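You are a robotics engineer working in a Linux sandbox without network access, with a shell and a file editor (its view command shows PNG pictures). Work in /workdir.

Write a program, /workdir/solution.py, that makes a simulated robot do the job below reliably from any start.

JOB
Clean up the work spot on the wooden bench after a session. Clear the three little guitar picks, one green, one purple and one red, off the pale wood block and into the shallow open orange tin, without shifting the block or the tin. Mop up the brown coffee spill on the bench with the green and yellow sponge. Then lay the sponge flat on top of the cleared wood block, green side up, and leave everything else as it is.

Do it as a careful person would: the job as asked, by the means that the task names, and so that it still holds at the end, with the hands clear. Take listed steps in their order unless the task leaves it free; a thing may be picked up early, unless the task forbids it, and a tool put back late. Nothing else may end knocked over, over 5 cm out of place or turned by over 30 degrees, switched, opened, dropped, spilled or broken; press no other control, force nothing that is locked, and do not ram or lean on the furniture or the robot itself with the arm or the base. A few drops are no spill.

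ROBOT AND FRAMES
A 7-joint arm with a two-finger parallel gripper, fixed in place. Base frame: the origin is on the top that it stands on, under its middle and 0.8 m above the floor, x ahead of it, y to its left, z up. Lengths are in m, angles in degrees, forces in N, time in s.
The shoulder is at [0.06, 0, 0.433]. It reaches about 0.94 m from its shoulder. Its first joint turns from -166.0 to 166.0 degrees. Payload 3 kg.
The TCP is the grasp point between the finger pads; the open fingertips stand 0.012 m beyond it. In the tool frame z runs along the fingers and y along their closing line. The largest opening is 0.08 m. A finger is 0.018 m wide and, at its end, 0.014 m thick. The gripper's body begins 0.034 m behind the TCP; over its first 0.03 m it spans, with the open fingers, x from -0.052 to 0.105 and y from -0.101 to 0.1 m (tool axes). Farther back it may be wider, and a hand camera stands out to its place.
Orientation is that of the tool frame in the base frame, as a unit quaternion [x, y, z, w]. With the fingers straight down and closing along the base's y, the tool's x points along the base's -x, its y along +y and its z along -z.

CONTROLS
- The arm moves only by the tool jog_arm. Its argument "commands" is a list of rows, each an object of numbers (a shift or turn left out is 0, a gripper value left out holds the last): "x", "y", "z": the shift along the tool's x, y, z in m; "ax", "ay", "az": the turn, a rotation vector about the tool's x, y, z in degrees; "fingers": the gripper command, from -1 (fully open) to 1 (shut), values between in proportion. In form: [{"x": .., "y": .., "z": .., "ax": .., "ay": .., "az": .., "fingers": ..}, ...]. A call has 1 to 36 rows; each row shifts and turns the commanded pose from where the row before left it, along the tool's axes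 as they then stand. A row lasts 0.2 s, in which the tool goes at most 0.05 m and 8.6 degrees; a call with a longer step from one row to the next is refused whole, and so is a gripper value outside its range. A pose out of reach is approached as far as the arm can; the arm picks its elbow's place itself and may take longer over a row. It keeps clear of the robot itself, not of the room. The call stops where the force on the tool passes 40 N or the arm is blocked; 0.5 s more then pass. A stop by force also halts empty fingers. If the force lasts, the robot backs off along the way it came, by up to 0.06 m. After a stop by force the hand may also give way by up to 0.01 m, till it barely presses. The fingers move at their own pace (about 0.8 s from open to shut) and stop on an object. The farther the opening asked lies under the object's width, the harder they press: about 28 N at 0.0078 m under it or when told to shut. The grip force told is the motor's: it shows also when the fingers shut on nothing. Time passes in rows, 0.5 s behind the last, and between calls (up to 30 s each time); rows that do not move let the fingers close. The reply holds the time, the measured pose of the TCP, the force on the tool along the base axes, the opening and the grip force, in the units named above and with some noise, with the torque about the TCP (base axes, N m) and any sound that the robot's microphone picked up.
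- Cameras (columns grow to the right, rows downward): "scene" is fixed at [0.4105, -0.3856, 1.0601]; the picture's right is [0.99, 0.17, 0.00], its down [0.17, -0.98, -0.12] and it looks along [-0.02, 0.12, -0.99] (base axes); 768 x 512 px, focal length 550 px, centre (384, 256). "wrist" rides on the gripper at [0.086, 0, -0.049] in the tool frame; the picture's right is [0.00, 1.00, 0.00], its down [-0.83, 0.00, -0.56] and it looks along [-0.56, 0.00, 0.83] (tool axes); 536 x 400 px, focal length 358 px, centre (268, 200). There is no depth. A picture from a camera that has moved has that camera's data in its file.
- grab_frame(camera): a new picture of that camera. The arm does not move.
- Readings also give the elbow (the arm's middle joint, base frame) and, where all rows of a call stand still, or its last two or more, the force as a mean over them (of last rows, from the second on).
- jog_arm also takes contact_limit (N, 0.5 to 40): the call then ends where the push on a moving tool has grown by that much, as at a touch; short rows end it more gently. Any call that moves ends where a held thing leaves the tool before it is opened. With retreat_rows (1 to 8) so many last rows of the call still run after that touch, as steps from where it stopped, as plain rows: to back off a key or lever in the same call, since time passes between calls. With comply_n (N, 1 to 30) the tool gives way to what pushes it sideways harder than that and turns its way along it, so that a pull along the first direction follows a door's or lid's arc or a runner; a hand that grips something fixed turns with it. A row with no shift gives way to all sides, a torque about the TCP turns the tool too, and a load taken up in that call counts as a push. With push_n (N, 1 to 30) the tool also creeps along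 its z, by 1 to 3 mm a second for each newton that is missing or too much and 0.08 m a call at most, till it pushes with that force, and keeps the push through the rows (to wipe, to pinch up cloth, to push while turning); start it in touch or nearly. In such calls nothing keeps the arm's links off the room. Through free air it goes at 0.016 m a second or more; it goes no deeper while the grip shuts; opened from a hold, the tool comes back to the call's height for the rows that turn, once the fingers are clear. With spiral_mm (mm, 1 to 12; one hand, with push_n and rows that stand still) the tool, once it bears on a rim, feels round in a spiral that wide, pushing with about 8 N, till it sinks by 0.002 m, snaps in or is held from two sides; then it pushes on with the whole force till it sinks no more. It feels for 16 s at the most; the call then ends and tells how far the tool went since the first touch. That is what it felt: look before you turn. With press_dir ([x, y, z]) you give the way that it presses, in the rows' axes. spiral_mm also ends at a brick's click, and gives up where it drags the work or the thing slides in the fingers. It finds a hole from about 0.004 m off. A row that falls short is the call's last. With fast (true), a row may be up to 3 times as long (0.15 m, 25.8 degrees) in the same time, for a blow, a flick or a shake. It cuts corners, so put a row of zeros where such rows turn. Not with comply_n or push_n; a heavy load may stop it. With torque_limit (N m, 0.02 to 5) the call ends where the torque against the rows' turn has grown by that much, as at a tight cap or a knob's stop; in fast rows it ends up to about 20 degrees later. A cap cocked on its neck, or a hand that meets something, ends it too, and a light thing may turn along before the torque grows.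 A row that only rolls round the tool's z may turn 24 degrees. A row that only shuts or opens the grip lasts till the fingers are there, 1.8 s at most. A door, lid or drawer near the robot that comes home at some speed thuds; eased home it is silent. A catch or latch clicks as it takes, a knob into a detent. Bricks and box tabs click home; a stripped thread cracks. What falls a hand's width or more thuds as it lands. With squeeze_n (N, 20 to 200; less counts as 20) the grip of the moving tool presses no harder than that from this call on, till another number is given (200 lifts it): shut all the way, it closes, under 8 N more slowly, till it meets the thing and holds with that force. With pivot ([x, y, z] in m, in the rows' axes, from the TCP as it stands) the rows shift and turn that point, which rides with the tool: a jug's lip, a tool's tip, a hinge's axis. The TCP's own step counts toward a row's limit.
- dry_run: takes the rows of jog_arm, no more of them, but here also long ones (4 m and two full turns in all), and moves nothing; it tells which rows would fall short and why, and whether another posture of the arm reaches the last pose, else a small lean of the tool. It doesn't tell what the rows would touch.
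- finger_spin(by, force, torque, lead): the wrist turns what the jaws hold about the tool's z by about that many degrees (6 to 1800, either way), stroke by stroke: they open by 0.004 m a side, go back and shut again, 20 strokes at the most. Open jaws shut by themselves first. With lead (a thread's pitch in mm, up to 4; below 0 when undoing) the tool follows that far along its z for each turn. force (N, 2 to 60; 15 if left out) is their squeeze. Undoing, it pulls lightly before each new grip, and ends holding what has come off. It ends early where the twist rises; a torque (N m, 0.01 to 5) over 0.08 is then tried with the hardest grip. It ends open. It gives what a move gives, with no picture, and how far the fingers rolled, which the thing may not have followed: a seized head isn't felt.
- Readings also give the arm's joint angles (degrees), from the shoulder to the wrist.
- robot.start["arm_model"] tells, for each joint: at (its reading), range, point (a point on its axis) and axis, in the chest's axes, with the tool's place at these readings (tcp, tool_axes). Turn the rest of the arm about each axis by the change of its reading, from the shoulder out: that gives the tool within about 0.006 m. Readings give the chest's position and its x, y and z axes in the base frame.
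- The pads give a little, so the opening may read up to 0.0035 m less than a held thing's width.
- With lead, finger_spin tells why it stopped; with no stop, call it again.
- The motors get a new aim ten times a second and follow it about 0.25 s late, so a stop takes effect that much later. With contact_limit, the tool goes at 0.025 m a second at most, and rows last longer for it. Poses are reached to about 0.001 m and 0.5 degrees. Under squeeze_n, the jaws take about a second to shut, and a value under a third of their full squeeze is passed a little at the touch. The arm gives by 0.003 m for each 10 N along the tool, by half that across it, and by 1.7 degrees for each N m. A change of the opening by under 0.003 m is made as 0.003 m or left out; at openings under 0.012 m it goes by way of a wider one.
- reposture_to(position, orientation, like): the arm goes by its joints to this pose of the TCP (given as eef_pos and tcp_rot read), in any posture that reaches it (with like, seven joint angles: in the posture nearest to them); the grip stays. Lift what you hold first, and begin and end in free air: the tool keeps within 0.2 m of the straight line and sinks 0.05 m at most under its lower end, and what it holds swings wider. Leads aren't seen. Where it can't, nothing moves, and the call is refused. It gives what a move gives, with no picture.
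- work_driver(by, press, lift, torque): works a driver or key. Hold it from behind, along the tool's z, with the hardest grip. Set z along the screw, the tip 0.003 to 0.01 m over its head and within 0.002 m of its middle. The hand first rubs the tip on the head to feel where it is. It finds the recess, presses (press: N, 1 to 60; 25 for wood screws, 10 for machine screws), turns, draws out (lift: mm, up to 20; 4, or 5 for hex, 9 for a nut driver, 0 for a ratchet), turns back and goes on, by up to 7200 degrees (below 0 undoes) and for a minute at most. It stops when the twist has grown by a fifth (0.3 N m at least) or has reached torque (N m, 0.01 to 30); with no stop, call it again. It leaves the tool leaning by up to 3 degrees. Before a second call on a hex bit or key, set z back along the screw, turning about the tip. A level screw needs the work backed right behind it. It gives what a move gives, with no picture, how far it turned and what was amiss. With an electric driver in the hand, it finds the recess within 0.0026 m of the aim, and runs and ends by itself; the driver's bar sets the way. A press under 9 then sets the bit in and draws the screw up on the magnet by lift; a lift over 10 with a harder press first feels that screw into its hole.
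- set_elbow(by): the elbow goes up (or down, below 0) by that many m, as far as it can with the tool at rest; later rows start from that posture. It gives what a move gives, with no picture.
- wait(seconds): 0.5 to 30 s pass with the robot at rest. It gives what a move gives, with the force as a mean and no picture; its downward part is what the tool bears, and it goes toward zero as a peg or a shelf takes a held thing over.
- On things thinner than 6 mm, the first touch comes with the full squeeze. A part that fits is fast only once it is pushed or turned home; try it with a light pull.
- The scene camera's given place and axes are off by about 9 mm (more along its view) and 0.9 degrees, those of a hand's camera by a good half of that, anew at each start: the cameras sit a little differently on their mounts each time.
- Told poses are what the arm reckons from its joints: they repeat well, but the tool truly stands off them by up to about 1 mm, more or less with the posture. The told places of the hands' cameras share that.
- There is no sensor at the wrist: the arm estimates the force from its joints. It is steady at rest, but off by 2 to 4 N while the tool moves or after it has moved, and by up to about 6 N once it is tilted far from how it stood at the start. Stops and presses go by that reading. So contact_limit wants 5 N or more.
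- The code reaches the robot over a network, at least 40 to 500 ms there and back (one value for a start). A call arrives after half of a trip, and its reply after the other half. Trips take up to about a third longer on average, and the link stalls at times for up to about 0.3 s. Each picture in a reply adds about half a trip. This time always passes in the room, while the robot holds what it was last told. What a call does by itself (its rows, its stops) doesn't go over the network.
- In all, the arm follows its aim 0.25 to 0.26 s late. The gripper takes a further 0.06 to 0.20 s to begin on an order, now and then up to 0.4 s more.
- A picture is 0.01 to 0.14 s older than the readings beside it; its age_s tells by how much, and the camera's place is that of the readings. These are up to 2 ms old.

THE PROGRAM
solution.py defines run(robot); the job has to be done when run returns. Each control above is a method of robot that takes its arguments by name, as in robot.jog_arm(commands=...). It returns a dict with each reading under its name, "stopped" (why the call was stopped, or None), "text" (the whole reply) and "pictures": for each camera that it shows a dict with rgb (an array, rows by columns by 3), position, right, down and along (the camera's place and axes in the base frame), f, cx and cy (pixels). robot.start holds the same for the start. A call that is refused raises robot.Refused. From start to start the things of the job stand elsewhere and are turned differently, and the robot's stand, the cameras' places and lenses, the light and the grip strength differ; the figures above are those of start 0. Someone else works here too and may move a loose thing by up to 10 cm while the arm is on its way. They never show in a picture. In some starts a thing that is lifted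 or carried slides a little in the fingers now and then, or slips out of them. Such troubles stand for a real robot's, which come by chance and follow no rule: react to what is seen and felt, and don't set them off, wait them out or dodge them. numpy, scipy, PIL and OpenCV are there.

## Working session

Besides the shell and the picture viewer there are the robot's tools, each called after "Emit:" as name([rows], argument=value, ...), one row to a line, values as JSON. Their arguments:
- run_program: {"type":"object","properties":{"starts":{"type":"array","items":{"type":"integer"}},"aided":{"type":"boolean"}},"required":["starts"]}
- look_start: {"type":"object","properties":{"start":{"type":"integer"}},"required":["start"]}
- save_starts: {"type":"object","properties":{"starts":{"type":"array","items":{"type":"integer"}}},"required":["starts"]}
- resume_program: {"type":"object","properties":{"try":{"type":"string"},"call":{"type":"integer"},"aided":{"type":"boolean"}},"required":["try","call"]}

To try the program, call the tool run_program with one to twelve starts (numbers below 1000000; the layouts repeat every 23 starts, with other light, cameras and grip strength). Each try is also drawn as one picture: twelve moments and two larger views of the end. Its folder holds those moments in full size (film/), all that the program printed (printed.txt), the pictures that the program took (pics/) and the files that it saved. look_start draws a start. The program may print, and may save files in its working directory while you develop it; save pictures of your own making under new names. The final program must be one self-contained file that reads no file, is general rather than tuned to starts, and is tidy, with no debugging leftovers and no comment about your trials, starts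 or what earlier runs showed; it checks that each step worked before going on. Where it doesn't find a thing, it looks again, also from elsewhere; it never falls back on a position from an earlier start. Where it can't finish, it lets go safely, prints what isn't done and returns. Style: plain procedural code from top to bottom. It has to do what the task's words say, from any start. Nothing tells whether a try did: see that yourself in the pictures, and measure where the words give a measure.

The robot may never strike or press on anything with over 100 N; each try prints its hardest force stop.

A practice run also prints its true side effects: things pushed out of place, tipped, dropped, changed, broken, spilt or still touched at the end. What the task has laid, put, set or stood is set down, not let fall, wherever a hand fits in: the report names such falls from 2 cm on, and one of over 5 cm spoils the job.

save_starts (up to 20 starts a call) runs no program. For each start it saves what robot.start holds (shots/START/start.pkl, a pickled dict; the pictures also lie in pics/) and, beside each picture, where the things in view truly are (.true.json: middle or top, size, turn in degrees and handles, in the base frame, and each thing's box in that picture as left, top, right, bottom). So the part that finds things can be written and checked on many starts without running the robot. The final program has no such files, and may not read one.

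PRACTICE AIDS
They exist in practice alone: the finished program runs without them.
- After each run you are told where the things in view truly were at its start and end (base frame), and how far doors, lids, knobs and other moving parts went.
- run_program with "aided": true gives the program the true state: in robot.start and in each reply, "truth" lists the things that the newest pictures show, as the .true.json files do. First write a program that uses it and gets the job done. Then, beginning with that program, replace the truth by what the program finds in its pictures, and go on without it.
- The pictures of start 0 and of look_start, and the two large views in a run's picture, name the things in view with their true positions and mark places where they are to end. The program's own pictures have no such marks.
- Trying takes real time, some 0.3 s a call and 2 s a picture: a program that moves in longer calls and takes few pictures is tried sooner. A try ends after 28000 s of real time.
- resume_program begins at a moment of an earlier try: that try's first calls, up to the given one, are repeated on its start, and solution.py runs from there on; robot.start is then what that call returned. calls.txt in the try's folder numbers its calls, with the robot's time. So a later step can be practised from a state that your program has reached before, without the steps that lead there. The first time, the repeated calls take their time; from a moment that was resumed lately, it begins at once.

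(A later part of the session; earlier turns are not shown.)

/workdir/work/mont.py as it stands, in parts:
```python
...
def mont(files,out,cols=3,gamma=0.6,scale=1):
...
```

```bash
cd /workdir/work; cat p2_see.py
```

```text
# ---------------------------------------------------------------- plane geometry

def turn2(angle):
    c, s = np.cos(np.radians(angle)), np.sin(np.radians(angle))
    return np.array([[c, -s], [s, c]])


def towards(angle):
    return np.stack([np.cos(np.radians(angle)), np.sin(np.radians(angle))], -1)


def heading(vector):
    return np.degrees(np.arctan2(vector[..., 1], vector[..., 0]))


def distance(one, other):
    return np.linalg.norm(np.asarray(one)[..., :2] - np.asarray(other)[..., :2], axis=-1)


def wrap(angle, period=360.0):
    return (angle + period / 2) % period - period / 2


def at_height(points, z):
    points = np.asarray(points, float)
    return np.concatenate([points[..., :2], np.full(points.shape[:-1] + (1,), z)], -1)


def in_frame(thing, points):
    """Points in the axes of a thing, which is a dict with its middle "xy" and its "yaw"."""
    return (np.asarray(points)[..., :2] - thing["xy"]) @ turn2(thing["yaw"])


def from_frame(thing, points):
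    return np.asarray(points) @ turn2(thing["yaw"]).T + thing["xy"]


def corners(thing, size, margin=0.0):
    half = np.array(size[:2]) / 2 + margin
    return from_frame(thing, np.array([(-1, -1), (1, -1), (1, 1), (-1, 1)]) * half)


def outside(thing, size, points):
    """How far points lie outside a thing's rectangle; below 0 within it."""
    return (np.abs(in_frame(thing, points)) - np.array(size[:2]) / 2).max(-1)


def grid(*axes):
    return np.stack(np.meshgrid(*axes), -1).reshape(-1, len(axes))


def box_points(*ranges, spacing=0.017):
    return grid(*(np.linspace(low, high, int(np.ceil((high - low) / spacing)) + 1)
                  for low, high in ranges))


def sides_of(outline):
    """A convex, anticlockwise outline's outward normals and its sides' distances from 0."""
    sides = np.roll(outline, -1, 0) - outline
    normals = np.stack([sides[:, 1], -sides[:, 0]], 1) / np.linalg.norm(sides, axis=1)[:, None]
    return normals, (normals * outline).sum(1)


def outside_outline(outline, points):
    normals, distances = sides_of(outline)
    return (np.asarray(points)[..., :2] @ normals.T - distances).max(-1)


def area_of(outline):
    return cv2.contourArea(np.float32(outline * 1000)) / 1e6


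def middle_of(outline):
    moments = cv2.moments(np.float32(outline * 1000))
    return np.array([moments["m10"], moments["m01"]]) / max(moments["m00"], 1e-9) / 1000


# ---------------------------------------------------------------- pictures

def make_view(picture):
    """A picture as tint (two log colour ratios) and log brightness, with its camera."""
    logs = np.log(cv2.GaussianBlur(np.float32(picture["rgb"]), (0, 0), 0.9) + 4)
    tint = np.dstack([logs[..., 0] - logs[..., 1], logs[..., 1] - logs[..., 2]])
    light = logs.mean(2)
    woody = (np.linalg.norm(tint - WOOD_TINT, axis=2) < 0.17) & (light > 3.0)
    wood = np.median(tint[woody], 0) if woody.mean() > 0.05 else WOOD_TINT
    eye = np.array(picture["position"], float)
    axes = np.array([picture["right"], picture["down"], picture["along"]], float)
    return {"tint": np.float32(tint - wood), "light": light, "shown": np.ones(light.shape, bool),
            "told": (eye, axes), "eye": eye, "axes": axes, "f": picture["f"],
            "centre": np.array([picture["cx"], picture["cy"]]) - 0.5}


def remount(view, mount):
    """The view with its camera shifted (m) and turned (rad) in the camera's own axes."""
    eye, axes = view["told"]
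    return dict(view, eye=eye + mount[:3] @ axes,
                axes=Rotation.from_rotvec(mount[3:]).as_matrix() @ axes)


def to_pixels(view, points):
    local = (np.asarray(points) - view["eye"]) @ view["axes"].T
    return view["centre"] + view["f"] * local[..., :2] / np.maximum(local[..., 2:], 1e-3)


def to_plane(view, pixels, z):
    rays = at_height((np.asarray(pixels, float) - view["centre"]) / view["f"], 1.0) @ view["axes"]
    return view["eye"][:2] + rays[..., :2] * (z - view["eye"][2]) / np.minimum(rays[..., 2:], -1e-3)


def sample(view, image, points):
    """The image's values where the points show in it; 0 for points beyond its borders."""
    pixels = np.clip(np.round(to_pixels(view, points)), -1, 9999).astype(int)
    rows, columns = image.shape[:2]
    inside = (pixels >= 0).all(-1) & (pixels < (columns, rows)).all(-1)
    values = image[np.clip(pixels[..., 1], 0, rows - 1), np.clip(pixels[..., 0], 0, columns - 1)]
    values[~inside] = 0
    return values


def top_down(view, image, frame, z, half, step):
    """The image as seen from above, on the level z around a frame; rows run along its y."""
    count = 2 * int(round(half / step)) + 1
    cells = np.float32([(0, 0), (1, 0), (1, 1), (0, 1)]) * 10 + count // 2
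    pixels = to_pixels(view, at_height(from_frame(frame, (cells - count // 2) * step), z))
    warp = cv2.getPerspectiveTransform(cells, np.float32(pixels))
    return cv2.warpPerspective(np.float32(image), warp, (count, count),
                               flags=cv2.INTER_LINEAR | cv2.WARP_INVERSE_MAP)


def steepness(image):
    return np.sqrt(sum(cv2.Sobel(image, cv2.CV_32F, *way, scale=1 / 8) ** 2
                       for way in ((1, 0), (0, 1))).sum(2))


def patches(view, mask, z, least_area, gap=3):
    """The mask's patches with their outlines on the level z; "cut" if partly out of sight."""
    mask = mask & view["shown"]
    joined = cv2.morphologyEx(np.uint8(mask), cv2.MORPH_CLOSE, np.ones((gap, gap)))
    inner = ndimage.binary_erosion(view["shown"], iterations=gap)
    found = []
    for contour in cv2.findContours(joined, cv2.RETR_EXTERNAL, cv2.CHAIN_APPROX_NONE)[0]:
        outline = to_plane(view, contour[:, 0], z)
        own = inner[contour[:, 0, 1], contour[:, 0, 0]]
        if own.sum() < 8 or area_of(outline) < least_area:
            continue
        inside = cv2.drawContours(np.zeros_like(joined), [contour], 0, 1, -1) > 0
        middle, sides, yaw = cv2.minAreaRect(np.float32(outline * 1000))
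        found.append({"xy": np.array(middle) / 1000, "yaw": yaw, "length": max(sides) / 1000,
                      "area": area_of(outline), "outline": outline, "border": contour[own, 0],
                      "cut": not own.all(), "tint": np.median(view["tint"][inside & mask], 0)})
    return found


def bare_wood(view):
    """The mask of the large, even areas of bench or floor."""
    image = cv2.GaussianBlur(np.dstack([view["tint"], view["light"] * 0.3]), (0, 0), 1.6)
    even = (steepness(image) < 0.016) & (np.linalg.norm(image[..., :2], axis=2) < 0.3)
    labels, _ = ndimage.label(ndimage.binary_opening(even & view["shown"], np.ones((5, 5))))
    sizes = np.bincount(labels.ravel())
    tints = [np.bincount(labels.ravel(), image[..., part].ravel()) / sizes for part in (0, 1)]
    woody = (sizes > 2500) & (np.hypot(*tints) < 0.14) | (sizes > 20000)
    return ndimage.binary_closing(woody[labels] & (labels > 0), np.ones((7, 7)))


# ---------------------------------------------------------------- finding things in a picture

def fit_silhouette(view, patch, size, low, high):
    """The pose of a box whose part between two levels shows as the patch."""
    pixels = patch["border"][::max(1, len(patch["border"]) // 150)]
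    layers = np.array([to_plane(view, pixels, z) for z in np.linspace(low, high, 3)])
    grain = max(0.001, np.linalg.norm(at_height(patch["xy"], high) - view["eye"]) / view["f"])

    def misses(guess):
        return outside({"xy": guess[:2] * grain, "yaw": guess[2]}, size, layers).min(0) / grain

    middle = middle_of(layers[1]) / grain
    fit = min((least_squares(misses, [*middle, patch["yaw"] + turn], loss="soft_l1", max_nfev=40)
               for turn in (0, 90)), key=lambda fit: fit.cost)
    filled = min(1.0, patch["area"] / (0.9 * size[0] * size[1]))
    return {"xy": fit.x[:2] * grain, "yaw": fit.x[2], "z": high - size[2], "cut": patch["cut"],
            "misfit": np.mean(np.abs(fit.fun)) + (1 if patch["cut"] else 8) * (1 - filled)}


def best_fit(fits):
    good = [fit for fit in fits if fit["misfit"] < 3]
    return min(good, key=lambda fit: fit["misfit"], default=None)


def see_sponge(view):
    """The sponge by its green face, on the bench or on the block."""
    red, yellow = view["tint"].transpose(2, 0, 1)
    fits = []
    for top in (SPONGE[2], SPONGE[2] + BLOCK[2]):
        for patch in patches(view, (red < -0.36) & (yellow > -0.35), top, 0.002):
            teal = patch["tint"][1] < max(-0.2, -0.6 - patch["tint"][0] / 2)
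            if not teal and patch["length"] < 0.15:
                fits.append(fit_silhouette(view, patch, SPONGE, top - SCOURER, top))
    return best_fit(fits)


def is_orange(red, yellow):
    """Whether a tint is neither red nor brown; sheen and shade change the tin's a good deal."""
    return max(-0.07, red - 0.73) < yellow < (red if red > 0.55 else red - 0.2)


def see_tin(view):
    red, yellow = view["tint"].transpose(2, 0, 1)
    fits = []
    for reddish in ((red > 0.2) & (yellow > -0.35), (red > 0.24) & (yellow < red - 0.08)):
        for patch in patches(view, reddish, TIN[2], 0.003):
            if is_orange(*patch["tint"]) and patch["length"] < 0.15:
                fits.append(fit_silhouette(view, patch, TIN, 0.0, TIN[2]))
    return best_fit(fits)


def see_spill(view):
    """The brown, dark, puddle-sized patch with bare wood around it."""
    red, yellow = view["tint"].transpose(2, 0, 1)
    brown = (red > 0.08) & (yellow > 0.1) & (red + yellow > 0.33)
    brown &= (yellow > red - 0.15) | (view["light"] < 2.9)
    bare, tin = bare_wood(view), see_tin(view)
    best, best_score = None, 0.0
    for patch in patches(view, brown, 0.0, 0.001, gap=9):
        redness, yellowness = patch["tint"]
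        coffee = 0.24 < redness < 0.66 and yellowness >= max(redness - 0.26, 0.66 - redness)
        in_tin = tin is not None and outside(tin, TIN, patch["xy"]) < 0
        if not coffee or in_tin or patch["length"] > 0.13:
            continue
        spokes = patch["outline"] - patch["xy"]
        spokes *= 1 + 0.016 / np.linalg.norm(spokes, axis=1, keepdims=True).clip(0.005)
        ring = at_height(patch["xy"] + spokes, 0.0)
        ring = ring[sample(view, view["shown"], ring)]
        if len(ring) < 20:
            continue
        around = np.mean(sample(view, bare, ring))
        darker = (np.median(sample(view, view["light"], ring))
                  - np.median(sample(view, view["light"], at_height(patch["outline"], 0.0))))
        if around > 0.55 and darker > 0.2 and around * patch["area"] > best_score:
            hull = cv2.convexHull(np.float32(patch["outline"]))[:, 0].astype(float)
            best, best_score = dict(patch, outline=hull, z=0.0), around * patch["area"]
    return best


def see_clean(view, spill, places):
    """For each place in the spill: whether it shows as no browner than the wood around it."""
    span = np.arange(-spill["length"], spill["length"], 0.002)
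    ring, points = at_height(spill["xy"] + grid(span, span), 0.0), at_height(places, 0.0)
    apart = outside_outline(spill["outline"], ring)
    ring = ring[sample(view, view["shown"], ring) & (apart > 0.008) & (apart < 0.03)]
    image = cv2.GaussianBlur(np.dstack([view["tint"], view["light"]]), (0, 0), 2)
    wood = sample(view, image, ring)
    wood = wood[np.linalg.norm(wood[:, :2], axis=1) < 0.25]
    if len(wood) < 50:
        return np.zeros(len(places), bool)
    red, yellow, light = sample(view, image, points).T
    browner = red + yellow > np.percentile(wood[:, :2].sum(1), 85) + 0.12
    return sample(view, view["shown"], points) & ~(browner & (light < np.median(wood[:, 2])))


def even_regions(view, limit):
    """Labels of the areas of even tint, each grown up to the steepest change around it."""
    tint = cv2.GaussianBlur(view["tint"], (0, 0), 0.9)
    labels, _ = ndimage.label(ndimage.binary_opening(steepness(tint) < limit, np.ones((2, 2))))
    _, nearest = ndimage.distance_transform_edt(labels == 0, return_indices=True)
    grown, numbers = labels[tuple(nearest)], np.arange(labels.max() + 1)
    means = np.stack([ndimage.mean(tint[..., part], labels, numbers) for part in (0, 1)], 1)
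    for _ in range(3):
        for shift in ((0, 1), (1, 0), (0, -1), (-1, 0)):
            other = np.roll(grown, shift, (0, 1))
            rows, columns = np.nonzero((other != grown) & (labels == 0))
            own, near = (np.linalg.norm(tint[rows, columns] - means[choice[rows, columns]], axis=1)
                         for choice in (grown, other))
            better = rows[near < own], columns[near < own]
            grown[better] = other[better]
    return grown, np.bincount(labels.ravel()), means


def pick_colour(tint):
    hue = heading(tint) % 360
    if np.linalg.norm(tint) < 0.16 or 0 < hue < 135:
        return None
    return "green" if hue < 245 else "purple" if hue < 291 else "red"


def fit_pick(view, pixels):
    """A pick's outline fitted to a region's border: its place, and its height by its size."""
    level = BLOCK[2] + PICK_THICKNESS / 2
    points = to_plane(view, pixels, level)
    middle, drop = middle_of(points), view["eye"][2] - level
    flank = (middle - view["eye"][:2]) * PICK_THICKNESS / drop / 2
    normals, distances = sides_of(PICK_OUTLINE)

    def misses(guess):
        turned = normals @ turn2(guess[2]).T
        return ((points - middle - guess[:2] / 1000) @ turned.T - np.abs(turned @ flank)
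                - distances * guess[3]).max(1) * 1000

    scale = np.sqrt(area_of(points) / area_of(PICK_OUTLINE))
    guesses = [np.array([0, 0, yaw, scale]) for yaw in range(0, 360, 10)]
    guesses.sort(key=lambda guess: np.std(misses(guess)))
    fit = min((least_squares(misses, guess, loss="cauchy", f_scale=0.3, x_scale=[1, 1, 5, 0.05],
                             max_nfev=25) for guess in guesses[:4]), key=lambda fit: fit.cost)
    scale = max(fit.x[3], 0.1)
    return {"pixel": to_pixels(view, at_height(middle + fit.x[:2] / 1000, level)), "yaw": fit.x[2],
            "z": view["eye"][2] - drop / scale, "misfit": np.mean(np.abs(fit.fun)) / scale}


def border_pixels(region):
    """Evenly spaced points on the outer edge of a mask's outermost pixels."""
    filled = np.uint8(ndimage.binary_fill_holes(region))
    fine = cv2.resize(filled, None, fx=4, fy=4, interpolation=cv2.INTER_NEAREST)
    border = max(cv2.findContours(fine, cv2.RETR_EXTERNAL, cv2.CHAIN_APPROX_NONE)[0], key=len)
    return (border[::max(1, len(border) // 120), 0] - 1.5) / 4


def see_picks(view, rough=False):
    """The pick-shaped patches of the picks' colours; rough lets less exact shapes pass."""
    found = []
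    for limit in (0.022, 0.04, 0.07):
        labels, core_sizes, tints = even_regions(view, limit)
        for label, box in enumerate(ndimage.find_objects(labels), 1):
            colour = pick_colour(tints[label])
            if box is None or colour is None or core_sizes[label] < 8:
                continue
            pixels = border_pixels(labels[box] == label) + (box[1].start, box[0].start)
            points = to_plane(view, pixels, BLOCK[2] / 2)
            sides = cv2.minAreaRect(np.float32(points * 1000))[1]
            if not (0.00022 < area_of(points) < 0.0016 and max(sides) < 1.6 * min(sides)):
                continue
            ring = middle_of(points) + 0.026 * towards(np.arange(0, 360, 15))
            around = sample(view, view["tint"], at_height(ring, BLOCK[2] / 2))
            on_wood = np.mean(np.linalg.norm(around, axis=1) < 0.2) > 0.4
            if rough and not on_wood:
                continue
            pick = fit_pick(view, pixels)
            if pick["misfit"] < (1.6 if rough else 0.75):
                found.append(dict(pick, colour=colour, on_wood=on_wood))
    picks = []
    for pick in sorted(found, key=lambda pick: pick["misfit"]):
        pick["xy"] = to_plane(view, pick["pixel"], BLOCK[2])
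        if all(np.linalg.norm(pick["xy"] - other["xy"]) > 0.008 for other in picks):
            picks.append(pick)
    return picks


def colours_in_tin(view, tin):
    """The picks' colours that show on the tin's floor, where picks may cover each other."""
    half, step = TIN[0] / 2, 0.001
    tint = top_down(view, view["tint"], tin, TIN_FLOOR, half, step)
    inner = top_down(view, view["shown"], tin, TIN_FLOOR, half, step) > 0.99
    along, across = np.meshgrid(*[np.abs(np.linspace(-half, half, len(tint)))] * 2)
    inner &= (along < TIN[0] / 2 - 0.006) & (across < TIN[1] / 2 - 0.006)
    if not inner.any():
        return set()
    red, yellow = tint.transpose(2, 0, 1)
    redder, yellower = (tint - np.median(tint[inner], 0)).transpose(2, 0, 1)
    masks = {"green": (red < -0.2) & (yellow > -0.2),
             "purple": (yellow < -0.3) & (yellower < -0.25) & (redder < -0.15) & (red > -0.15),
             "red": (yellow < -0.05) & (redder > 0.12) & (redder - yellower > 0.35)}
    return {colour for colour, mask in masks.items()
            if ndimage.binary_opening(mask & inner, np.ones((4, 4))).sum() > 40}


def edge_scores(view, frame, half, step):
    """For each place around the frame: how well the picture shows the block's edges there."""
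    length, width, height = BLOCK_FACE
    wood = view["shown"] & (np.linalg.norm(view["tint"], axis=2) < 0.35)
    wood = ndimage.binary_erosion(wood, iterations=3)
    stack = np.dstack([view["tint"] * 1.5, view["light"], wood])
    spots = np.arange(-int(round(half / step)), int(round(half / step)) + 1) * step
    eye = in_frame(frame, view["eye"])
    total = 0.0
    for z in (height - 0.001, 0.0):
        image = top_down(view, stack, frame, z, half, step)
        valid = cv2.erode(np.float32(image[..., 3] > 0.99), np.ones((3, 3)))
        for axis, reach, side in ((0, length / 2, width), (1, width / 2, length)):
            slope = cv2.Sobel(image[..., :3], cv2.CV_32F, 1 - axis, axis, scale=0.002 / 8 / step)
            slope = np.clip(slope, -0.15, 0.15) * valid[..., None]
            span = (side - 0.008) / 3 / step
            window = (1, int(span) | 1) if axis == 0 else (int(span) | 1, 1)
            line = np.tanh(np.linalg.norm(cv2.blur(slope, window), axis=2) / 0.09)
            for sign in (-1, 1):
                facing = sign * (eye[axis] - spots) > reach if z == 0 else np.ones(len(spots))
                for third in (-1, 0, 1):
                    shift = np.array([sign * reach / step, third * span])
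                    shift = shift if axis == 0 else shift[::-1]
                    moved = cv2.warpAffine(line, np.float32([[1, 0, -shift[0]], [0, 1, -shift[1]]]),
                                           line.shape)
                    total = total + moved * (facing[None, :] if axis == 0 else facing[:, None])
    return total, spots


def fit_block(views, guess, reach, turn, allowed=None):
    """The pose, within reach and turn of the guess, that best fits the edges in the views."""
    best = dict(guess)
    for step, yaw_step in ((0.002, 3.0), (0.001, 1.0)):
        start, best, half = best, dict(best, score=-1.0), reach + BLOCK[0] / 2 + 0.008
        for yaw in start["yaw"] + np.arange(-turn, turn + 0.1, yaw_step):
            frame = {"xy": start["xy"], "yaw": yaw}
            results = [edge_scores(view, frame, half, step) for view in views]
            scores = (sum(result[0] for result in results) / len(views)).ravel()
            places = from_frame(frame, grid(results[0][1], results[0][1]))
            near = np.flatnonzero(np.linalg.norm(places - start["xy"], axis=1) <= reach)
            if allowed is not None:
                near = near[allowed(places[near], yaw)]
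            if len(near) and scores[near].max() > best["score"]:
                index = near[np.argmax(scores[near])]
                best = {"xy": places[index], "yaw": yaw, "z": 0.0, "score": scores[index]}
        reach, turn = 0.004, 2.0
    return best
```

```bash
cd /workdir/work; sed -n 300,416p p4_job.py; cat dev_tail.py; cat build.sh
```

```text
    failed = [yaw for xy, yaw in job["failed"] if distance(xy, pick["xy"]) < 0.012]
    options = []
    for yaw, offset in grid(pick["yaw"] + np.arange(1, 360, 2.0),
                            (0.0, -0.004, 0.004) if on_bench else (0.0,)):
        pose, width = pinch_across(pick, yaw, offset)
        tips = place_points(pose[None], finger_points(width + 0.007))[0]
        room = min((outside_outline(other, tips).min() for other in neighbours), default=1.0)
        # Parallel to one of its long flanks a pick sits firmest.
        skew = abs(wrap(yaw + 90 - pick["yaw"], 180))
        cost = np.interp(skew, (0, 23, 34, 60, 72, 90), (1.0, 0, 2.5, 4, 2.5, 2))
        cost += np.interp(room, (-0.01, 0, 0.002, 0.005), (30, 8, 2, 0)) + abs(offset) / 0.002
        cost += sum(1.5 * (abs(wrap(yaw - old, period)) < 12)
                    for old in failed for period in (180, 360))
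        if not on_bench:
            overhang = outside(job["block"], BLOCK, tips).reshape(2, -1).min(1).max()
            cost += np.interp(overhang, (-0.005, 0.002), (0, 1.5))
        options.append((pose, width, cost))
    poses, widths, costs = map(np.array, zip(*options))
    costs += turning_cost(job, poses) + pick["misfit"] + rate_pinches(job, poses, on_bench)
    best = np.argmin(costs)
    return poses[best], widths[best], costs[best]


def hover_over_pick(job, picks):
    """Bring the hand over the easiest pick; gives that pick as seen from there, or None."""
    pick = min(picks, key=lambda pick: plan_pinch(job, pick, picks)[2])
    for looks in range(5):
        pose, width, cost = plan_pinch(job, pick, picks)
        if np.isinf(cost):
            raise Unfinished("the fingers can't get at a pick")
        hover = above(job, pose, 0.05)
        turn = abs(wrap(hover[3] - job["pose"][3]))
        if looks and distance(hover, job["pose"]) < 0.008 and turn < 10:
            return dict(pick, pinch=pose, width=width)
        travel(job, hover)
        picks = loose_picks(job, look(job))
        if not picks:
            break
        seen = min(picks, key=lambda other: distance(other["xy"], pick["xy"]))
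        misread = (distance(seen["xy"], pick["xy"]) < 0.005 and seen["misfit"] > pick["misfit"]
                   and abs(wrap(seen["yaw"] - pick["yaw"])) > 12)
        pick = pick if misread else seen
    job["failed"].append((pick["xy"], pose[3]))
    return None


def take_pick(job, pick):
    """Pinch the pick by its edges, with the fingertips on what it lies on, and lift it."""
    pose, width = pick["pinch"], pick["width"]
    set_opening(job, width + 0.007)
    move(job, [raised(pose, 0.007)], step=0.015)
    touched = touch_down(job, raised(pose, 0.006), pose[2] - 0.005, 0.001)
    if touched and job["pose"][2] > pose[2] + 0.0008:
        touched = touch_down(job, raised(pose, job["pose"][2] - pose[2]), pose[2] - 0.005, 0.001)
    if touched and is_at(job, pose, 0.003):
        # A hard squeeze would make the pick jump out, so the fingers stop just under its width.
        set_opening(job, (width if width > 0.026 else PICK_NARROWEST) - 0.0034)
        if job["reading"]["gripper_force"] < 5 and width > 0.026:
            set_opening(job, PICK_NARROWEST - 0.0034)
    if is_gripping(job):
        outline = at_height(from_frame(pick, PICK_OUTLINE), pick["z"])
        job["held"] = {"points": (outline - pose[:3]) @ tool_axes(pose), "from": pose}
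    else:
        # A fingertip that has ridden up on the pick would flip it by opening there.
        rise(job, 0.004)
        set_opening(job, width + 0.007)
    rise(job, 0.03)
    if job["held"] is None:
        job["failed"].append((pick["xy"], pose[3]))


def plan_release(job):
    """Where to let go of the held pick: low in the tin, and beside the others if it can be."""
    tin = job["tin"]
    parts = np.vstack([job["held"]["points"], finger_points(job["opening"] + 0.011)])
    for falls, pitches, rolls in (PLAIN_RELEASES, CRAMPED_RELEASES):
        along, across, fall, turn, pitch, roll = grid(
            np.linspace(-0.028, 0.028, 9), np.linspace(-0.021, 0.021, 7), falls,
            np.arange(0, 360, 15), pitches, rolls).T
        places = from_frame(tin, np.column_stack([along, across]))
        poses = make_poses(places, 0.0, tin["yaw"] + turn, pitch, roll)
        placed = place_points(poses, parts)
        poses[:, 2] = TIN_FLOOR + fall - placed[..., 2].min(1)
        # The pick has to be within the walls, and so have the fingers where they pass the rim.
        bound = placed[..., 2] + poses[:, 2:3] < TIN[2] + 0.004
        bound[:, :len(PICK_OUTLINE)] = True
        room = np.where(bound, -outside(tin, TIN, placed), 1).min(1) - TIN_WALL
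        costs = np.abs(pitch) / 12 + np.abs(roll) / 8 + fall / 0.005 + turning_cost(job, poses)
        costs += np.interp(room, (0.002, 0.007), (2, 0))
        costs += np.interp(distance(poses, tin["xy"]), (0, 0.025), (0.5, 0))
        for spot in job["delivered"]:
            costs += np.interp(distance(poses, tin["xy"] + spot), (0.005, 0.03), (2.5, 0))
        fitting = np.flatnonzero(room > 0.002)
        for index in np.array_split(fitting[np.argsort(costs[fitting])], 8):
            totals = costs[index] + rate_poses(job, poses[index], parts, ("tin",), lift=0.025)
            if np.isfinite(totals).any():
                return poses[index[np.argmin(totals)]]
    raise Unfinished("the hand can't get into the tin")


def put_pick(job):
    """Set the held pick down in the tin, and see that the tin has stayed under it."""
    for _ in range(4):
        tin = find(job, "tin", see_tin)
        if job["held"] is None:
            return
        pose = plan_release(job)
        travel(job, raised(pose, 0.06))
        if job["held"] is None:
            return
        seen = see_tin(look(job))
        if seen is not None and distance(seen["xy"], tin["xy"]) > 0.012:
            job["tin"] = seen
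            continue
        move(job, [raised(pose, 0.025)])
        touch_down(job, raised(pose, 0.024), pose[2], 0.005)
        released = job["held"] is not None and is_at(job, pose, 0.006)


# ---- dev only
import time as _t, json as _j, pickle as _pk, traceback as _tb
_L=open('log.txt','w'); _T0=_t.process_time()
def _s(v,d=0):
        if 'robot' in v: return 'job'
        if 'light' in v: return 'view'
        return '{'+','.join('%s:%s'%(k,_s(x,d+1)) for k,x in v.items() if k not in('view','outline','border','tint','pixel','points','picks','whole','area'))+'}'
    if isinstance(v,np.ndarray): return str(np.round(v,4).tolist()).replace(' ','') if v.size<8 else 'arr%s'%(v.shape,)
    if isinstance(v,(list,tuple)): return '['+','.join(_s(x,d+1) for x in v[:5])+']'
    if isinstance(v,(float,np.floating)): return '%.4g'%v
    if callable(v): return v.__name__
    return str(v)
def _log(*a): _L.write(' '.join(map(str,a))+'\n'); _L.flush()
def _wrap(n):
    f=globals()[n]
    def g(*a,**k):
        t=_t.process_time()
        if n in _ENTER: _log('>>',n)
        r=f(*a,**k)
        _log('  =',n,_s([x for x in a if not(isinstance(x,dict) and('robot' in x or 'light' in x))]) if n in _ARGS else '','->',_s(r),'(%.1fs)'%(_t.process_time()-t)); return r
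    g.__name__=n; globals()[n]=g
_ENTER='survey clear_picks take_pick put_pick mop_spill take_sponge shift_sponge grasp_sponge hover_over_pick tin_shows_all_picks wipe lay_sponge find_block search_picks tip_over let_go set_sponge_down'.split()
_ARGS='plan_grasp plan_wipe'.split()
for _n in _ENTER+'see_upright_picks find_upright_pick plan_wipe plan_release plan_shift fit_mount fit_block see_tin see_sponge see_spill loose_picks picks_on_block_level pick_clusters'.split(): _wrap(_n)
_sc=see_clean
def see_clean(v,s,p):
    r=_sc(v,s,p); _log('  = see_stain  -> 0 clean %.2f shown %.2f'%(r.mean(),sample(v,v['shown'],at_height(p,0.)).mean())); return r
_pp=plan_pinch
def plan_pinch(job,pick,picks):
    r=_pp(job,pick,picks); _log('  = pinch',pick['colour'],_s(r),'skew %.0f'%abs(wrap(r[0][3]+90-pick['yaw'],180))); return r
_pg=plan_grasp
def plan_grasp(job,s,pc):
    r=_pg(job,s,pc)
    if s is job['sponge']: _log('  = grasp',_s(pc),_s(r))
    return r
class _R:
    def __init__(s,r): s._r=r; s.start=r.start; s.Refused=r.Refused; s.n=0
    def __getattr__(s,n):
        f=getattr(s._r,n)
        def g(**k):
            try: r=f(**k)
            except s.Refused as e: _log('REFUSED',n,str(e)[:200]); raise
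            s.n+=1
            if n=='grab_frame':
                _log('#%d'%s.n,'PIC',k['camera'],[(t['name'][:6],t['centre'],t.get('yaw')) for t in r.get('truth',[]) if t['name'] in('guitar pick','sponge','orange pick tin','wood block')]); return r
            ax=Rotation.from_quat(r['tcp_rot']).as_matrix()
            _log('#%d'%s.n,n[:4],k.get('camera') or len(k.get('commands',[])),''.join(' '+x[:4] for x in k if x not in('commands','camera','position','orientation','like')),'t%.1f'%r['time'],r['eef_pos'],'y%.0f p%.0f'%(heading(ax[:,1])+90,np.degrees(np.arcsin(ax[2,0]))),'F',r['force'],'op',r['opening'],'g',r['gripper_force'],'q',[round(x) for x in r['joint angles']],(r['stopped'] or '')[:70], 'SHORT' if 'short' in r['text'] else '', [l for l in r['text'].split('\n') if not l.startswith(('time','eef_pos','tcp_rot','force','ft_t','opening','gripper_f','joint','elbow','chest','stop'))] or '')
            return r
        return g
_run=run; _JOB={}
_tr=take_reading
def take_reading(job,r):
    _JOB['job']=job; return _tr(job,r)
def run(robot):
    try: _run(_R(robot))
    except Exception: _log(_tb.format_exc()); print(_tb.format_exc()[-600:])
    j=_JOB['job']; print('t',j['reading']['time'],'cpu %.0f'%(_t.process_time()-_T0))
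    _pk.dump({k:({a:b for a,b in v.items() if a!='view'} if isinstance(v,dict) else v) for k,v in j.items() if k not in('robot','reading')},open('job.pkl','wb'))
#!/bin/bash
# build.sh [final | "python lines for injection"]
cd /workdir/work
cat p1_head.py p2_see.py p3_move.py p4_job.py > final.py
if [ "$1" = final ]; then cp final.py ../solution.py; else cat final.py dev_tail.py > ../solution.py
  if [ -n "$1" ]; then cat inject.py >> ../solution.py; echo "$1" >> ../solution.py; fi; fi
python3 -m py_compile ../solution.py && wc -l final.py
```

View /workdir/runs/035_start211/film.png

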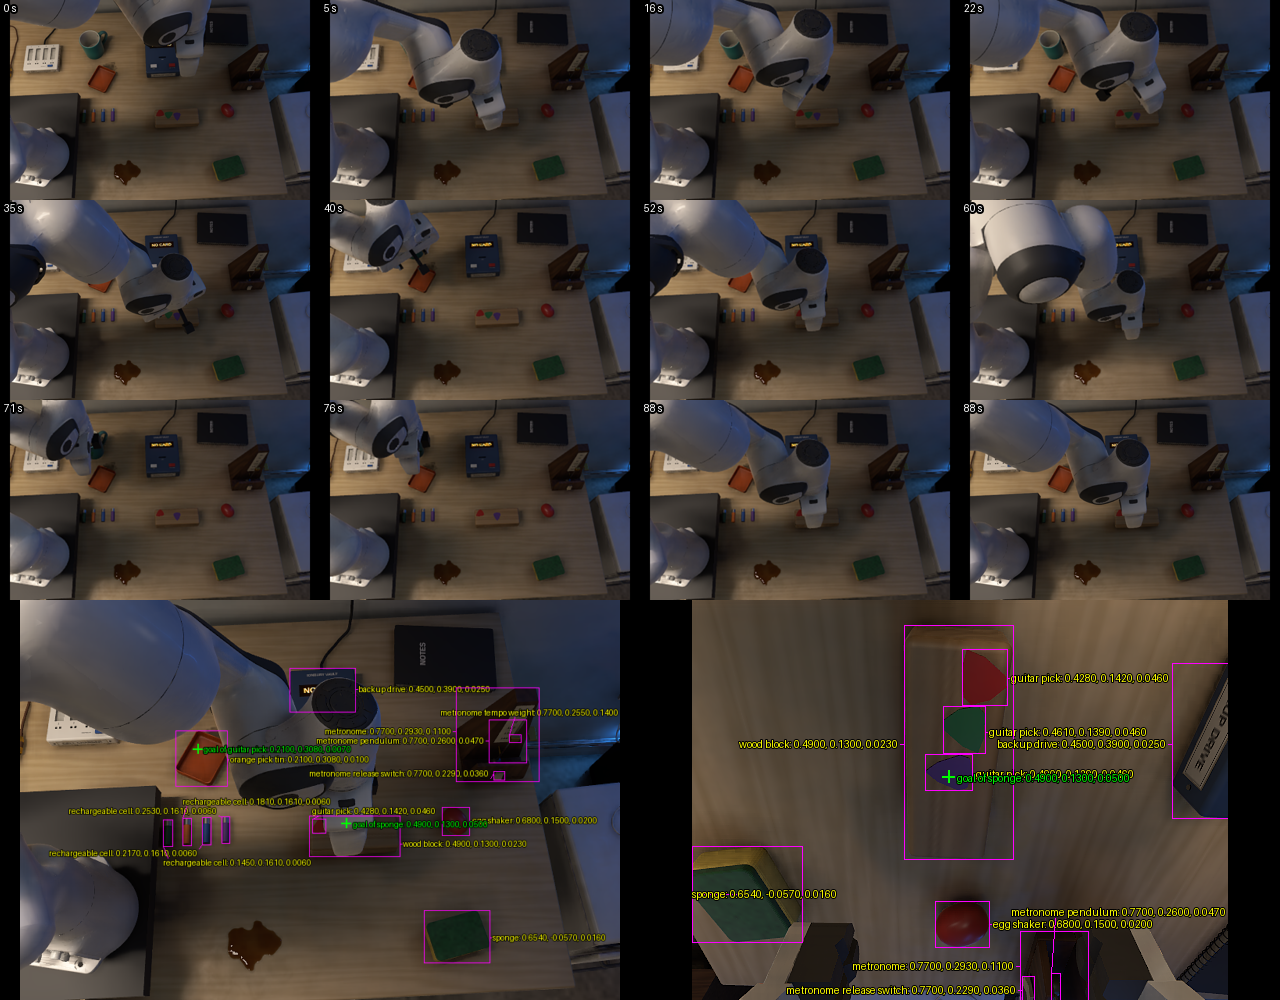

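```bash
cd /workdir/work; ./build.sh; cat ../runs/035_start211/calls.txt | tail -32; ls ../runs/035_start211/pics ../runs/035_start211/film
```

```text
1654 final.py
36 47.2 s jog_arm
37 47.3 s grab_frame
38 49.2 s reposture_to
39 50.8 s reposture_to
40 52.3 s reposture_to
41 53.3 s jog_arm
42 53.3 s grab_frame
43 55.6 s jog_arm
44 57.1 s jog_arm
45 59.7 s jog_arm
46 60.7 s jog_arm
47 61.6 s jog_arm
48 62.7 s jog_arm
49 63.5 s reposture_to
50 65.0 s reposture_to
51 66.3 s reposture_to
52 66.4 s grab_frame
53 68.3 s jog_arm
54 69.4 s reposture_to
55 70.9 s reposture_to
56 72.2 s jog_arm
57 72.3 s grab_frame
58 73.5 s jog_arm
59 75.1 s jog_arm
60 76.0 s reposture_to
61 77.4 s reposture_to
62 79.4 s reposture_to
63 81.5 s jog_arm
64 84.3 s jog_arm
65 85.4 s jog_arm
66 86.2 s jog_arm
67 87.9 s jog_arm
../runs/035_start211/film:
00_0s.png
01_5s.png
02_16s.png
03_22s.png
04_35s.png
05_40s.png
06_52s.png
07_60s.png
08_71s.png
09_76s.png
10_88s.png
11_88s.png

../runs/035_start211/pics:
000_scene.json
000_scene.png
000_wrist.json
000_wrist.png
007_wrist.json
007_wrist.png
014_wrist.json
014_wrist.png
021_wrist.json
021_wrist.png
029_wrist.json
029_wrist.png
030_scene.json
030_scene.png
037_wrist.json
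037_wrist.png
044_wrist.json
044_wrist.png
050_wrist.json
050_wrist.png
062_wrist.json
062_wrist.png
068_wrist.json
068_wrist.png
```

Emit:
run_program(starts=[211,200])

```text
start 211: the program ran to its end; ended at 299 s after 226 calls; force stops 0; side effects: none; picture: runs/036_start211/film.png
truly, at the start (base frame, m): guitar pick middle [0.463, 0.138, 0.046], turned 117.0 degrees; orange pick tin middle [0.21, 0.308, 0.01], turned 153.0 degrees; guitar pick middle [0.49, 0.128, 0.046], turned 0.0 degrees; guitar pick middle [0.427, 0.142, 0.046], turned -59.0 degrees; sponge middle [0.654, -0.057, 0.016]; wood block middle [0.49, 0.13, 0.023], turned 0.0 degrees; backup drive erase key middle [0.485, 0.332, 0.053], slid to -0.0 (shut 0.0, open 0.002); backup drive copy key middle [0.415, 0.332, 0.053], slid to -0.0 (shut 0.0, open 0.002); metronome tempo weight middle [0.77, 0.255, 0.14], slid to 0.04 (shut 0.0, open 0.075); backup drive middle [0.45, 0.39, 0.025], turned 0.0 degrees; egg shaker middle [0.68, 0.15, 0.02], turned 30.0 degrees; metronome middle [0.77, 0.293, 0.11], turned 0.0 degrees; metronome pendulum middle [0.77, 0.26, 0.047], turned to -0.0 degrees (shut -32.0, open 32.0); metronome release switch middle [0.77, 0.229, 0.036], turned to -7.0 degrees (shut -7.0, open 7.0); rechargeable cell middle [0.253, 0.161, 0.006], turned 0.0 degrees; rechargeable cell middle [0.217, 0.161, 0.006], turned 0.0 degrees
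truly, at the end (base frame, m): guitar pick middle [0.201, 0.318, 0.005], turned 86.0 degrees; orange pick tin middle [0.21, 0.308, 0.01], turned 153.0 degrees; guitar pick middle [0.226, 0.312, 0.006], turned -139.0 degrees; guitar pick middle [0.205, 0.291, 0.005], turned 132.0 degrees; sponge middle [0.488, 0.13, 0.061]; wood block middle [0.491, 0.13, 0.023], turned 0.0 degrees; egg shaker middle [0.68, 0.15, 0.02], turned 30.0 degrees; rechargeable cell middle [0.253, 0.161, 0.006], turned 0.0 degrees; backup drive middle [0.45, 0.39, 0.025], turned 0.0 degrees; rechargeable cell middle [0.217, 0.161, 0.006], turned 0.0 degrees; metronome tempo weight middle [0.77, 0.255, 0.14], slid to 0.04 (shut 0.0, open 0.075); rechargeable cell middle [0.181, 0.161, 0.006], turned 0.0 degrees; metronome release switch middle [0.77, 0.229, 0.036], turned to -7.0 degrees (shut -7.0, open 7.0); metronome pendulum middle [0.77, 0.26, 0.047], turned to -0.0 degrees (shut -32.0, open 32.0); rechargeable cell middle [0.145, 0.161, 0.006], turned 0.0 degrees; metronome middle [0.77, 0.293, 0.11], turned 0.0 degrees
truly, parts that move: backup drive erase key slides from 0 (shut) to 2 (open) mm: -0 at the start, -0 to -0 on the way, -0 at the end; backup drive copy key slides from 0 (shut) to 2 (open) mm: -0 at the start, -0 to -0 on the way, -0 at the end; metronome tempo weight slides from 0 (shut) to 75 (open) mm: 40 at the start, 40 to 40 on the way, 40 at the end; metronome pendulum turns from -32 (shut) to 32 (open) degrees: -0 at the start, -0 to -0 on the way, -0 at the end; metronome release switch turns from -7 (shut) to 7 (open) degrees: -7 at the start, -7 to -7 on the way, -7 at the end; cell charger refresh key slides from 0 (shut) to 2 (open) mm: -0 at the start, -0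 to -0 on the way, -0 at the end; cell tester test key slides from 0 (shut) to 2 (open) mm: -0 at the start, -0 to -0 on the way, -0 at the end; metronome winding key turns from 0 (shut) to 360 (open) degrees: 0 at the start, 0 to 0 on the way, 0 at the end
All done.
t 298.5 cpu 30

start 200: the program ran to its end; ended at 328 s after 247 calls; force stops 0; side effects: none; picture: runs/036_start200/film.png
truly, at the start (base frame, m): guitar pick middle [0.386, -0.205, 0.046], turned -45.0 degrees; orange pick tin middle [0.366, -0.088, 0.01], turned -36.0 degrees; guitar pick middle [0.422, -0.24, 0.046], turned -45.0 degrees; guitar pick middle [0.439, -0.269, 0.046], turned 35.0 degrees; sponge middle [0.51, -0.623, 0.016]; wood block middle [0.423, -0.239, 0.023], turned -45.0 degrees; egg shaker middle [0.571, -0.359, 0.02], turned -15.0 degrees; metronome tempo weight middle [0.709, -0.349, 0.14], slid to 0.04 (shut 0.0, open 0.075); metronome release switch middle [0.691, -0.367, 0.036], turned to -7.0 degrees (shut -7.0, open 7.0); metronome pendulum middle [0.713, -0.345, 0.047], turned to -0.0 degrees (shut -32.0, open 32.0); backup drive erase key middle [0.578, -0.108, 0.053], slid to -0.0 (shut 0.0, open 0.002); metronome middle [0.736, -0.322, 0.11], turned -45.0 degrees; backup drive copy key middle [0.528, -0.059, 0.053], slid to -0.0 (shut 0.0, open 0.002); rechargeable cell middle [0.277, -0.05, 0.006], turned -45.0 degrees
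truly, at the end (base frame, m): guitar pick middle [0.36, -0.096, 0.005], turned -13.0 degrees; orange pick tin middle [0.366, -0.088, 0.01], turned -36.0 degrees; guitar pick middle [0.355, -0.109, 0.006], turned -13.0 degrees; guitar pick middle [0.376, -0.074, 0.006], turned -12.0 degrees; sponge middle [0.51, -0.623, 0.016]; wood block middle [0.425, -0.239, 0.023], turned -45.0 degrees; backup drive copy key middle [0.528, -0.059, 0.053], slid to -0.0 (shut 0.0, open 0.002); rechargeable cell middle [0.277, -0.05, 0.006], turned -45.0 degrees; rechargeable cell middle [0.251, -0.024, 0.006], turned -45.0 degrees; mug middle [0.453, 0.184, 0.048], turned -5.0 degrees; rechargeable cell middle [0.226, 0.001, 0.006], turned -45.0 degrees; rechargeable cell middle [0.2, 0.027, 0.006], turned -45.0 degrees; backup drive erase key middle [0.578, -0.108, 0.053], slid to -0.0 (shut 0.0, open 0.002); cell tester test key middle [0.163, 0.098, 0.031], slid to -0.0 (shut 0.0, open 0.002); backup drive middle [0.594, -0.042, 0.025], turned -45.0 degrees; cell tester middle [0.161, 0.122, 0.014], turned -45.0 degrees
truly, parts that move: metronome tempo weight slides from 0 (shut) to 75 (open) mm: 40 at the start, 40 to 40 on the way, 40 at the end; metronome release switch turns from -7 (shut) to 7 (open) degrees: -7 at the start, -7 to -7 on the way, -7 at the end; metronome pendulum turns from -32 (shut) to 32 (open) degrees: -0 at the start, -0 to -0 on the way, -0 at the end; backup drive erase key slides from 0 (shut) to 2 (open) mm: -0 at the start, -0 to -0 on the way, -0 at the end; backup drive copy key slides from 0 (shut) to 2 (open) mm: -0 at the start, -0 to -0 on the way, -0 at the end; cell tester test key slides from 0 (shut) to 2 (open) mm: -0 at the start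, -0 to -0 on the way, -0 at the end; cell charger refresh key slides from 0 (shut) to 2 (open) mm: -0 at the start, -0 to -0 on the way, -0 at the end; metronome winding key turns from 0 (shut) to 360 (open) degrees: 0 at the start, 0 to 0 on the way, 0 at the end
Stopped, as the sponge wasn't found.
Not done, or not seen to be: mopping up the spill; laying the sponge on the block.
t 327.5 cpu 27
```

```bash
cd /workdir/work; cat mont.py; python3 -c "
from mont import mont
d='../runs/035_start211/'
mont([d+'pics/050_wrist.png',d+'pics/062_wrist.png',d+'pics/068_wrist.png',d+'film/08_71s.png',d+'film/09_76s.png',d+'film/07_60s.png'],'o.png',3,scale=0.9)
"; cat > ../solution.py <<'E'
def run(robot):
    s = robot.start
    print({k: s.get(k) for k in ("time","eef_pos","force","opening","gripper_force","stopped")})
    print(s.get("text"))
E
```

```text
import sys,cv2,numpy as np,glob,os
def mont(files,out,cols=3,gamma=0.6,scale=1):
    ims=[]
    for f in files:
        im=cv2.imread(f); im=(255*(im/255.)**gamma).astype('u1')
        im=cv2.resize(im,None,fx=scale,fy=scale,interpolation=cv2.INTER_AREA if scale<1 else cv2.INTER_CUBIC)
        cv2.putText(im,os.path.basename(f)[:-4],(5,18),0,0.55,(0,255,255),1); ims.append(im)
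    h=max(i.shape[0] for i in ims); w=max(i.shape[1] for i in ims)
    ims=[cv2.copyMakeBorder(i,0,h-i.shape[0],0,w-i.shape[1],0) for i in ims]
    while len(ims)%cols: ims.append(ims[0]*0)
    cv2.imwrite(out,np.vstack([np.hstack(ims[i:i+cols]) for i in range(0,len(ims),cols)]))
if __name__=='__main__':
    d=sys.argv[1]; cols=int(sys.argv[2]); sc=float(sys.argv[3])
    fs=[]
    for n in sys.argv[4:]: fs+=sorted(glob.glob(f'{d}/{n}*.png'))
    mont(fs,'/workdir/work/o.png',cols,scale=sc)
```

View /workdir/work/o.png

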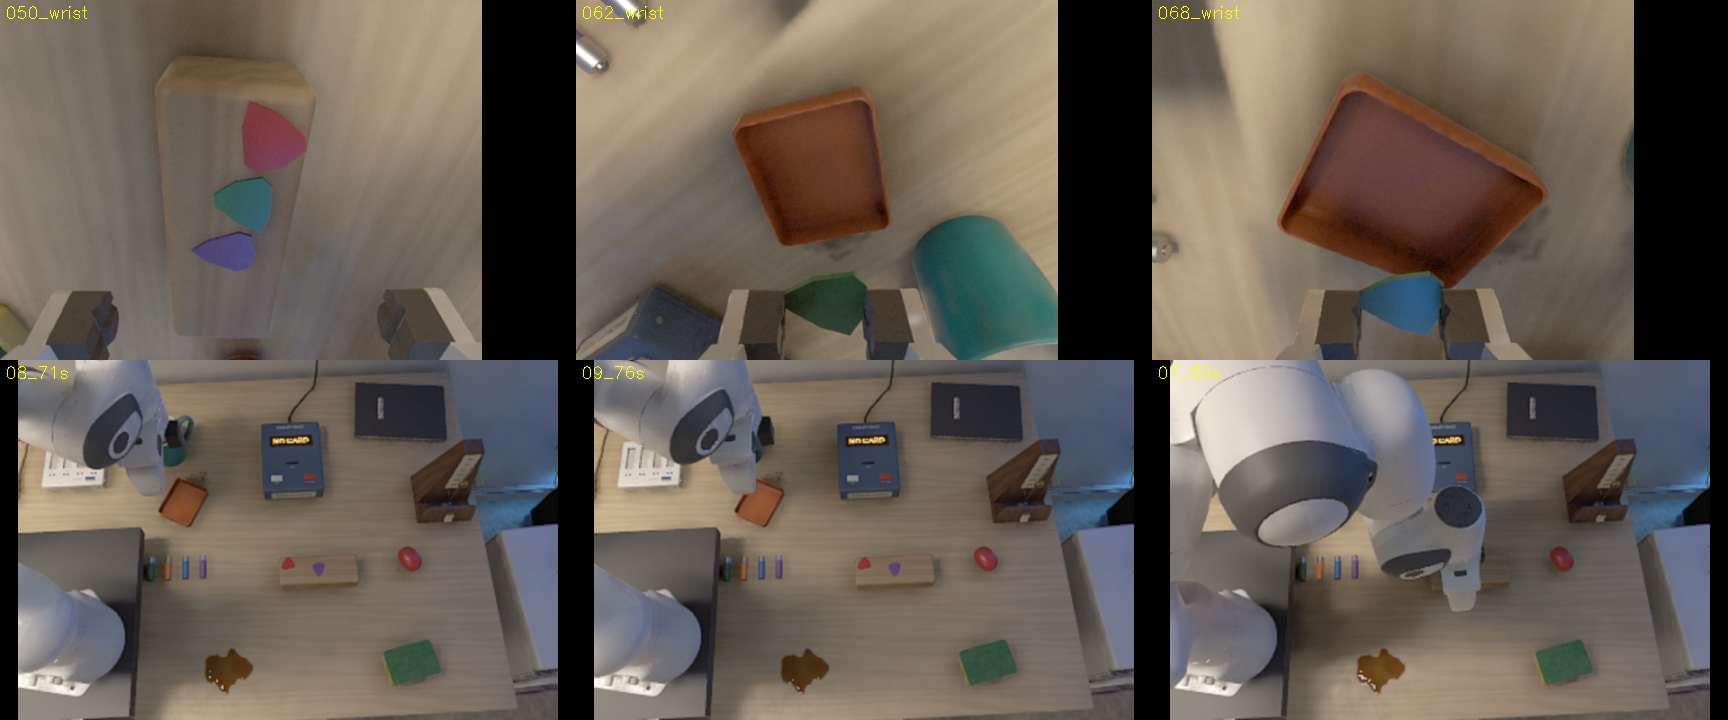

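Emit:
resume_program(try="035_start211", call=59)

```text
start 211: the program ran to its end; ended at 75 s after 0 calls; force stops 1, the hardest at 40 N; side effects: pick is still touched; picture: runs/037_start211/film.png
truly, at the start (base frame, m): guitar pick middle [0.463, 0.138, 0.046], turned 117.0 degrees; orange pick tin middle [0.21, 0.308, 0.01], turned 153.0 degrees; guitar pick middle [0.49, 0.128, 0.046], turned 0.0 degrees; guitar pick middle [0.427, 0.142, 0.046], turned -59.0 degrees; sponge middle [0.654, -0.057, 0.016]; wood block middle [0.49, 0.13, 0.023], turned 0.0 degrees; backup drive erase key middle [0.485, 0.332, 0.053], slid to -0.0 (shut 0.0, open 0.002); backup drive copy key middle [0.415, 0.332, 0.053], slid to -0.0 (shut 0.0, open 0.002); metronome tempo weight middle [0.77, 0.255, 0.14], slid to 0.04 (shut 0.0, open 0.075); backup drive middle [0.45, 0.39, 0.025], turned 0.0 degrees; egg shaker middle [0.68, 0.15, 0.02], turned 30.0 degrees; metronome middle [0.77, 0.293, 0.11], turned 0.0 degrees; metronome pendulum middle [0.77, 0.26, 0.047], turned to -0.0 degrees (shut -32.0, open 32.0); metronome release switch middle [0.77, 0.229, 0.036], turned to -7.0 degrees (shut -7.0, open 7.0); rechargeable cell middle [0.253, 0.161, 0.006], turned 0.0 degrees; rechargeable cell middle [0.217, 0.161, 0.006], turned 0.0 degrees
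truly, at the end (base frame, m): guitar pick middle [0.21, 0.307, 0.221], turned 115.0 degrees; orange pick tin middle [0.21, 0.308, 0.01], turned 153.0 degrees; guitar pick middle [0.49, 0.129, 0.046], turned 0.0 degrees; guitar pick middle [0.428, 0.142, 0.046], turned -59.0 degrees; sponge middle [0.654, -0.057, 0.016]; wood block middle [0.49, 0.13, 0.023], turned 0.0 degrees; mug middle [0.19, 0.451, 0.048], turned 40.0 degrees; rechargeable cell middle [0.217, 0.161, 0.006], turned 0.0 degrees; rechargeable cell middle [0.181, 0.161, 0.006], turned 0.0 degrees; rechargeable cell middle [0.253, 0.161, 0.006], turned 0.0 degrees; rechargeable cell middle [0.145, 0.161, 0.006], turned 0.0 degrees; backup drive copy key middle [0.415, 0.332, 0.053], slid to -0.0 (shut 0.0, open 0.002); cell charger refresh key middle [0.01, 0.366, 0.033], slid to -0.0 (shut 0.0, open 0.002); backup drive middle [0.45, 0.39, 0.025], turned 0.0 degrees; backup drive erase key middle [0.485, 0.332, 0.053], slid to -0.0 (shut 0.0, open 0.002); cell charger middle [-0.03, 0.41, 0.015], turned 0.0 degrees
truly, parts that move: backup drive erase key slides from 0 (shut) to 2 (open) mm: -0 at the start, -0 to -0 on the way, -0 at the end; backup drive copy key slides from 0 (shut) to 2 (open) mm: -0 at the start, -0 to -0 on the way, -0 at the end; metronome tempo weight slides from 0 (shut) to 75 (open) mm: 40 at the start, 40 to 40 on the way, 40 at the end; metronome pendulum turns from -32 (shut) to 32 (open) degrees: -0 at the start, -0 to -0 on the way, -0 at the end; metronome release switch turns from -7 (shut) to 7 (open) degrees: -7 at the start, -7 to -7 on the way, -7 at the end; cell charger refresh key slides from 0 (shut) to 2 (open) mm: -0 at the start, -0 to -0 on the way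, -0 at the end
{'time': 75.1, 'eef_pos': [0.2071, 0.3037, 0.2326], 'force': [-0.1, 0.7, -2.6], 'opening': 0.0235, 'gripper_force': 12.1, 'stopped': None}
time: 75.1
eef_pos: [0.2071, 0.3037, 0.2326]
tcp_rot: [-0.023, 1.0, 0.001, 0.001]
force: [-0.1, 0.7, -2.6]
ft_torque: [-0.23, 0.07, -0.15]
opening: 0.0235
gripper_force: 12.1
joint angles: [60.5, -11.1, 4.2, 167.6, 2.1, 23.3, 60.1]
elbow: [0.065, 0.0202, 0.759]
joints allow a turn about the tool's z of: [90.0, -310.0]
chest position: [-0.0001, 0.0002, 0.4329]
chest axes: [[1.0, 0.0, 0.0], [0.0, 1.0, 0.0], [0.0, 0.0, 1.0]]
stops so far: 1, the hardest at 40 N
```

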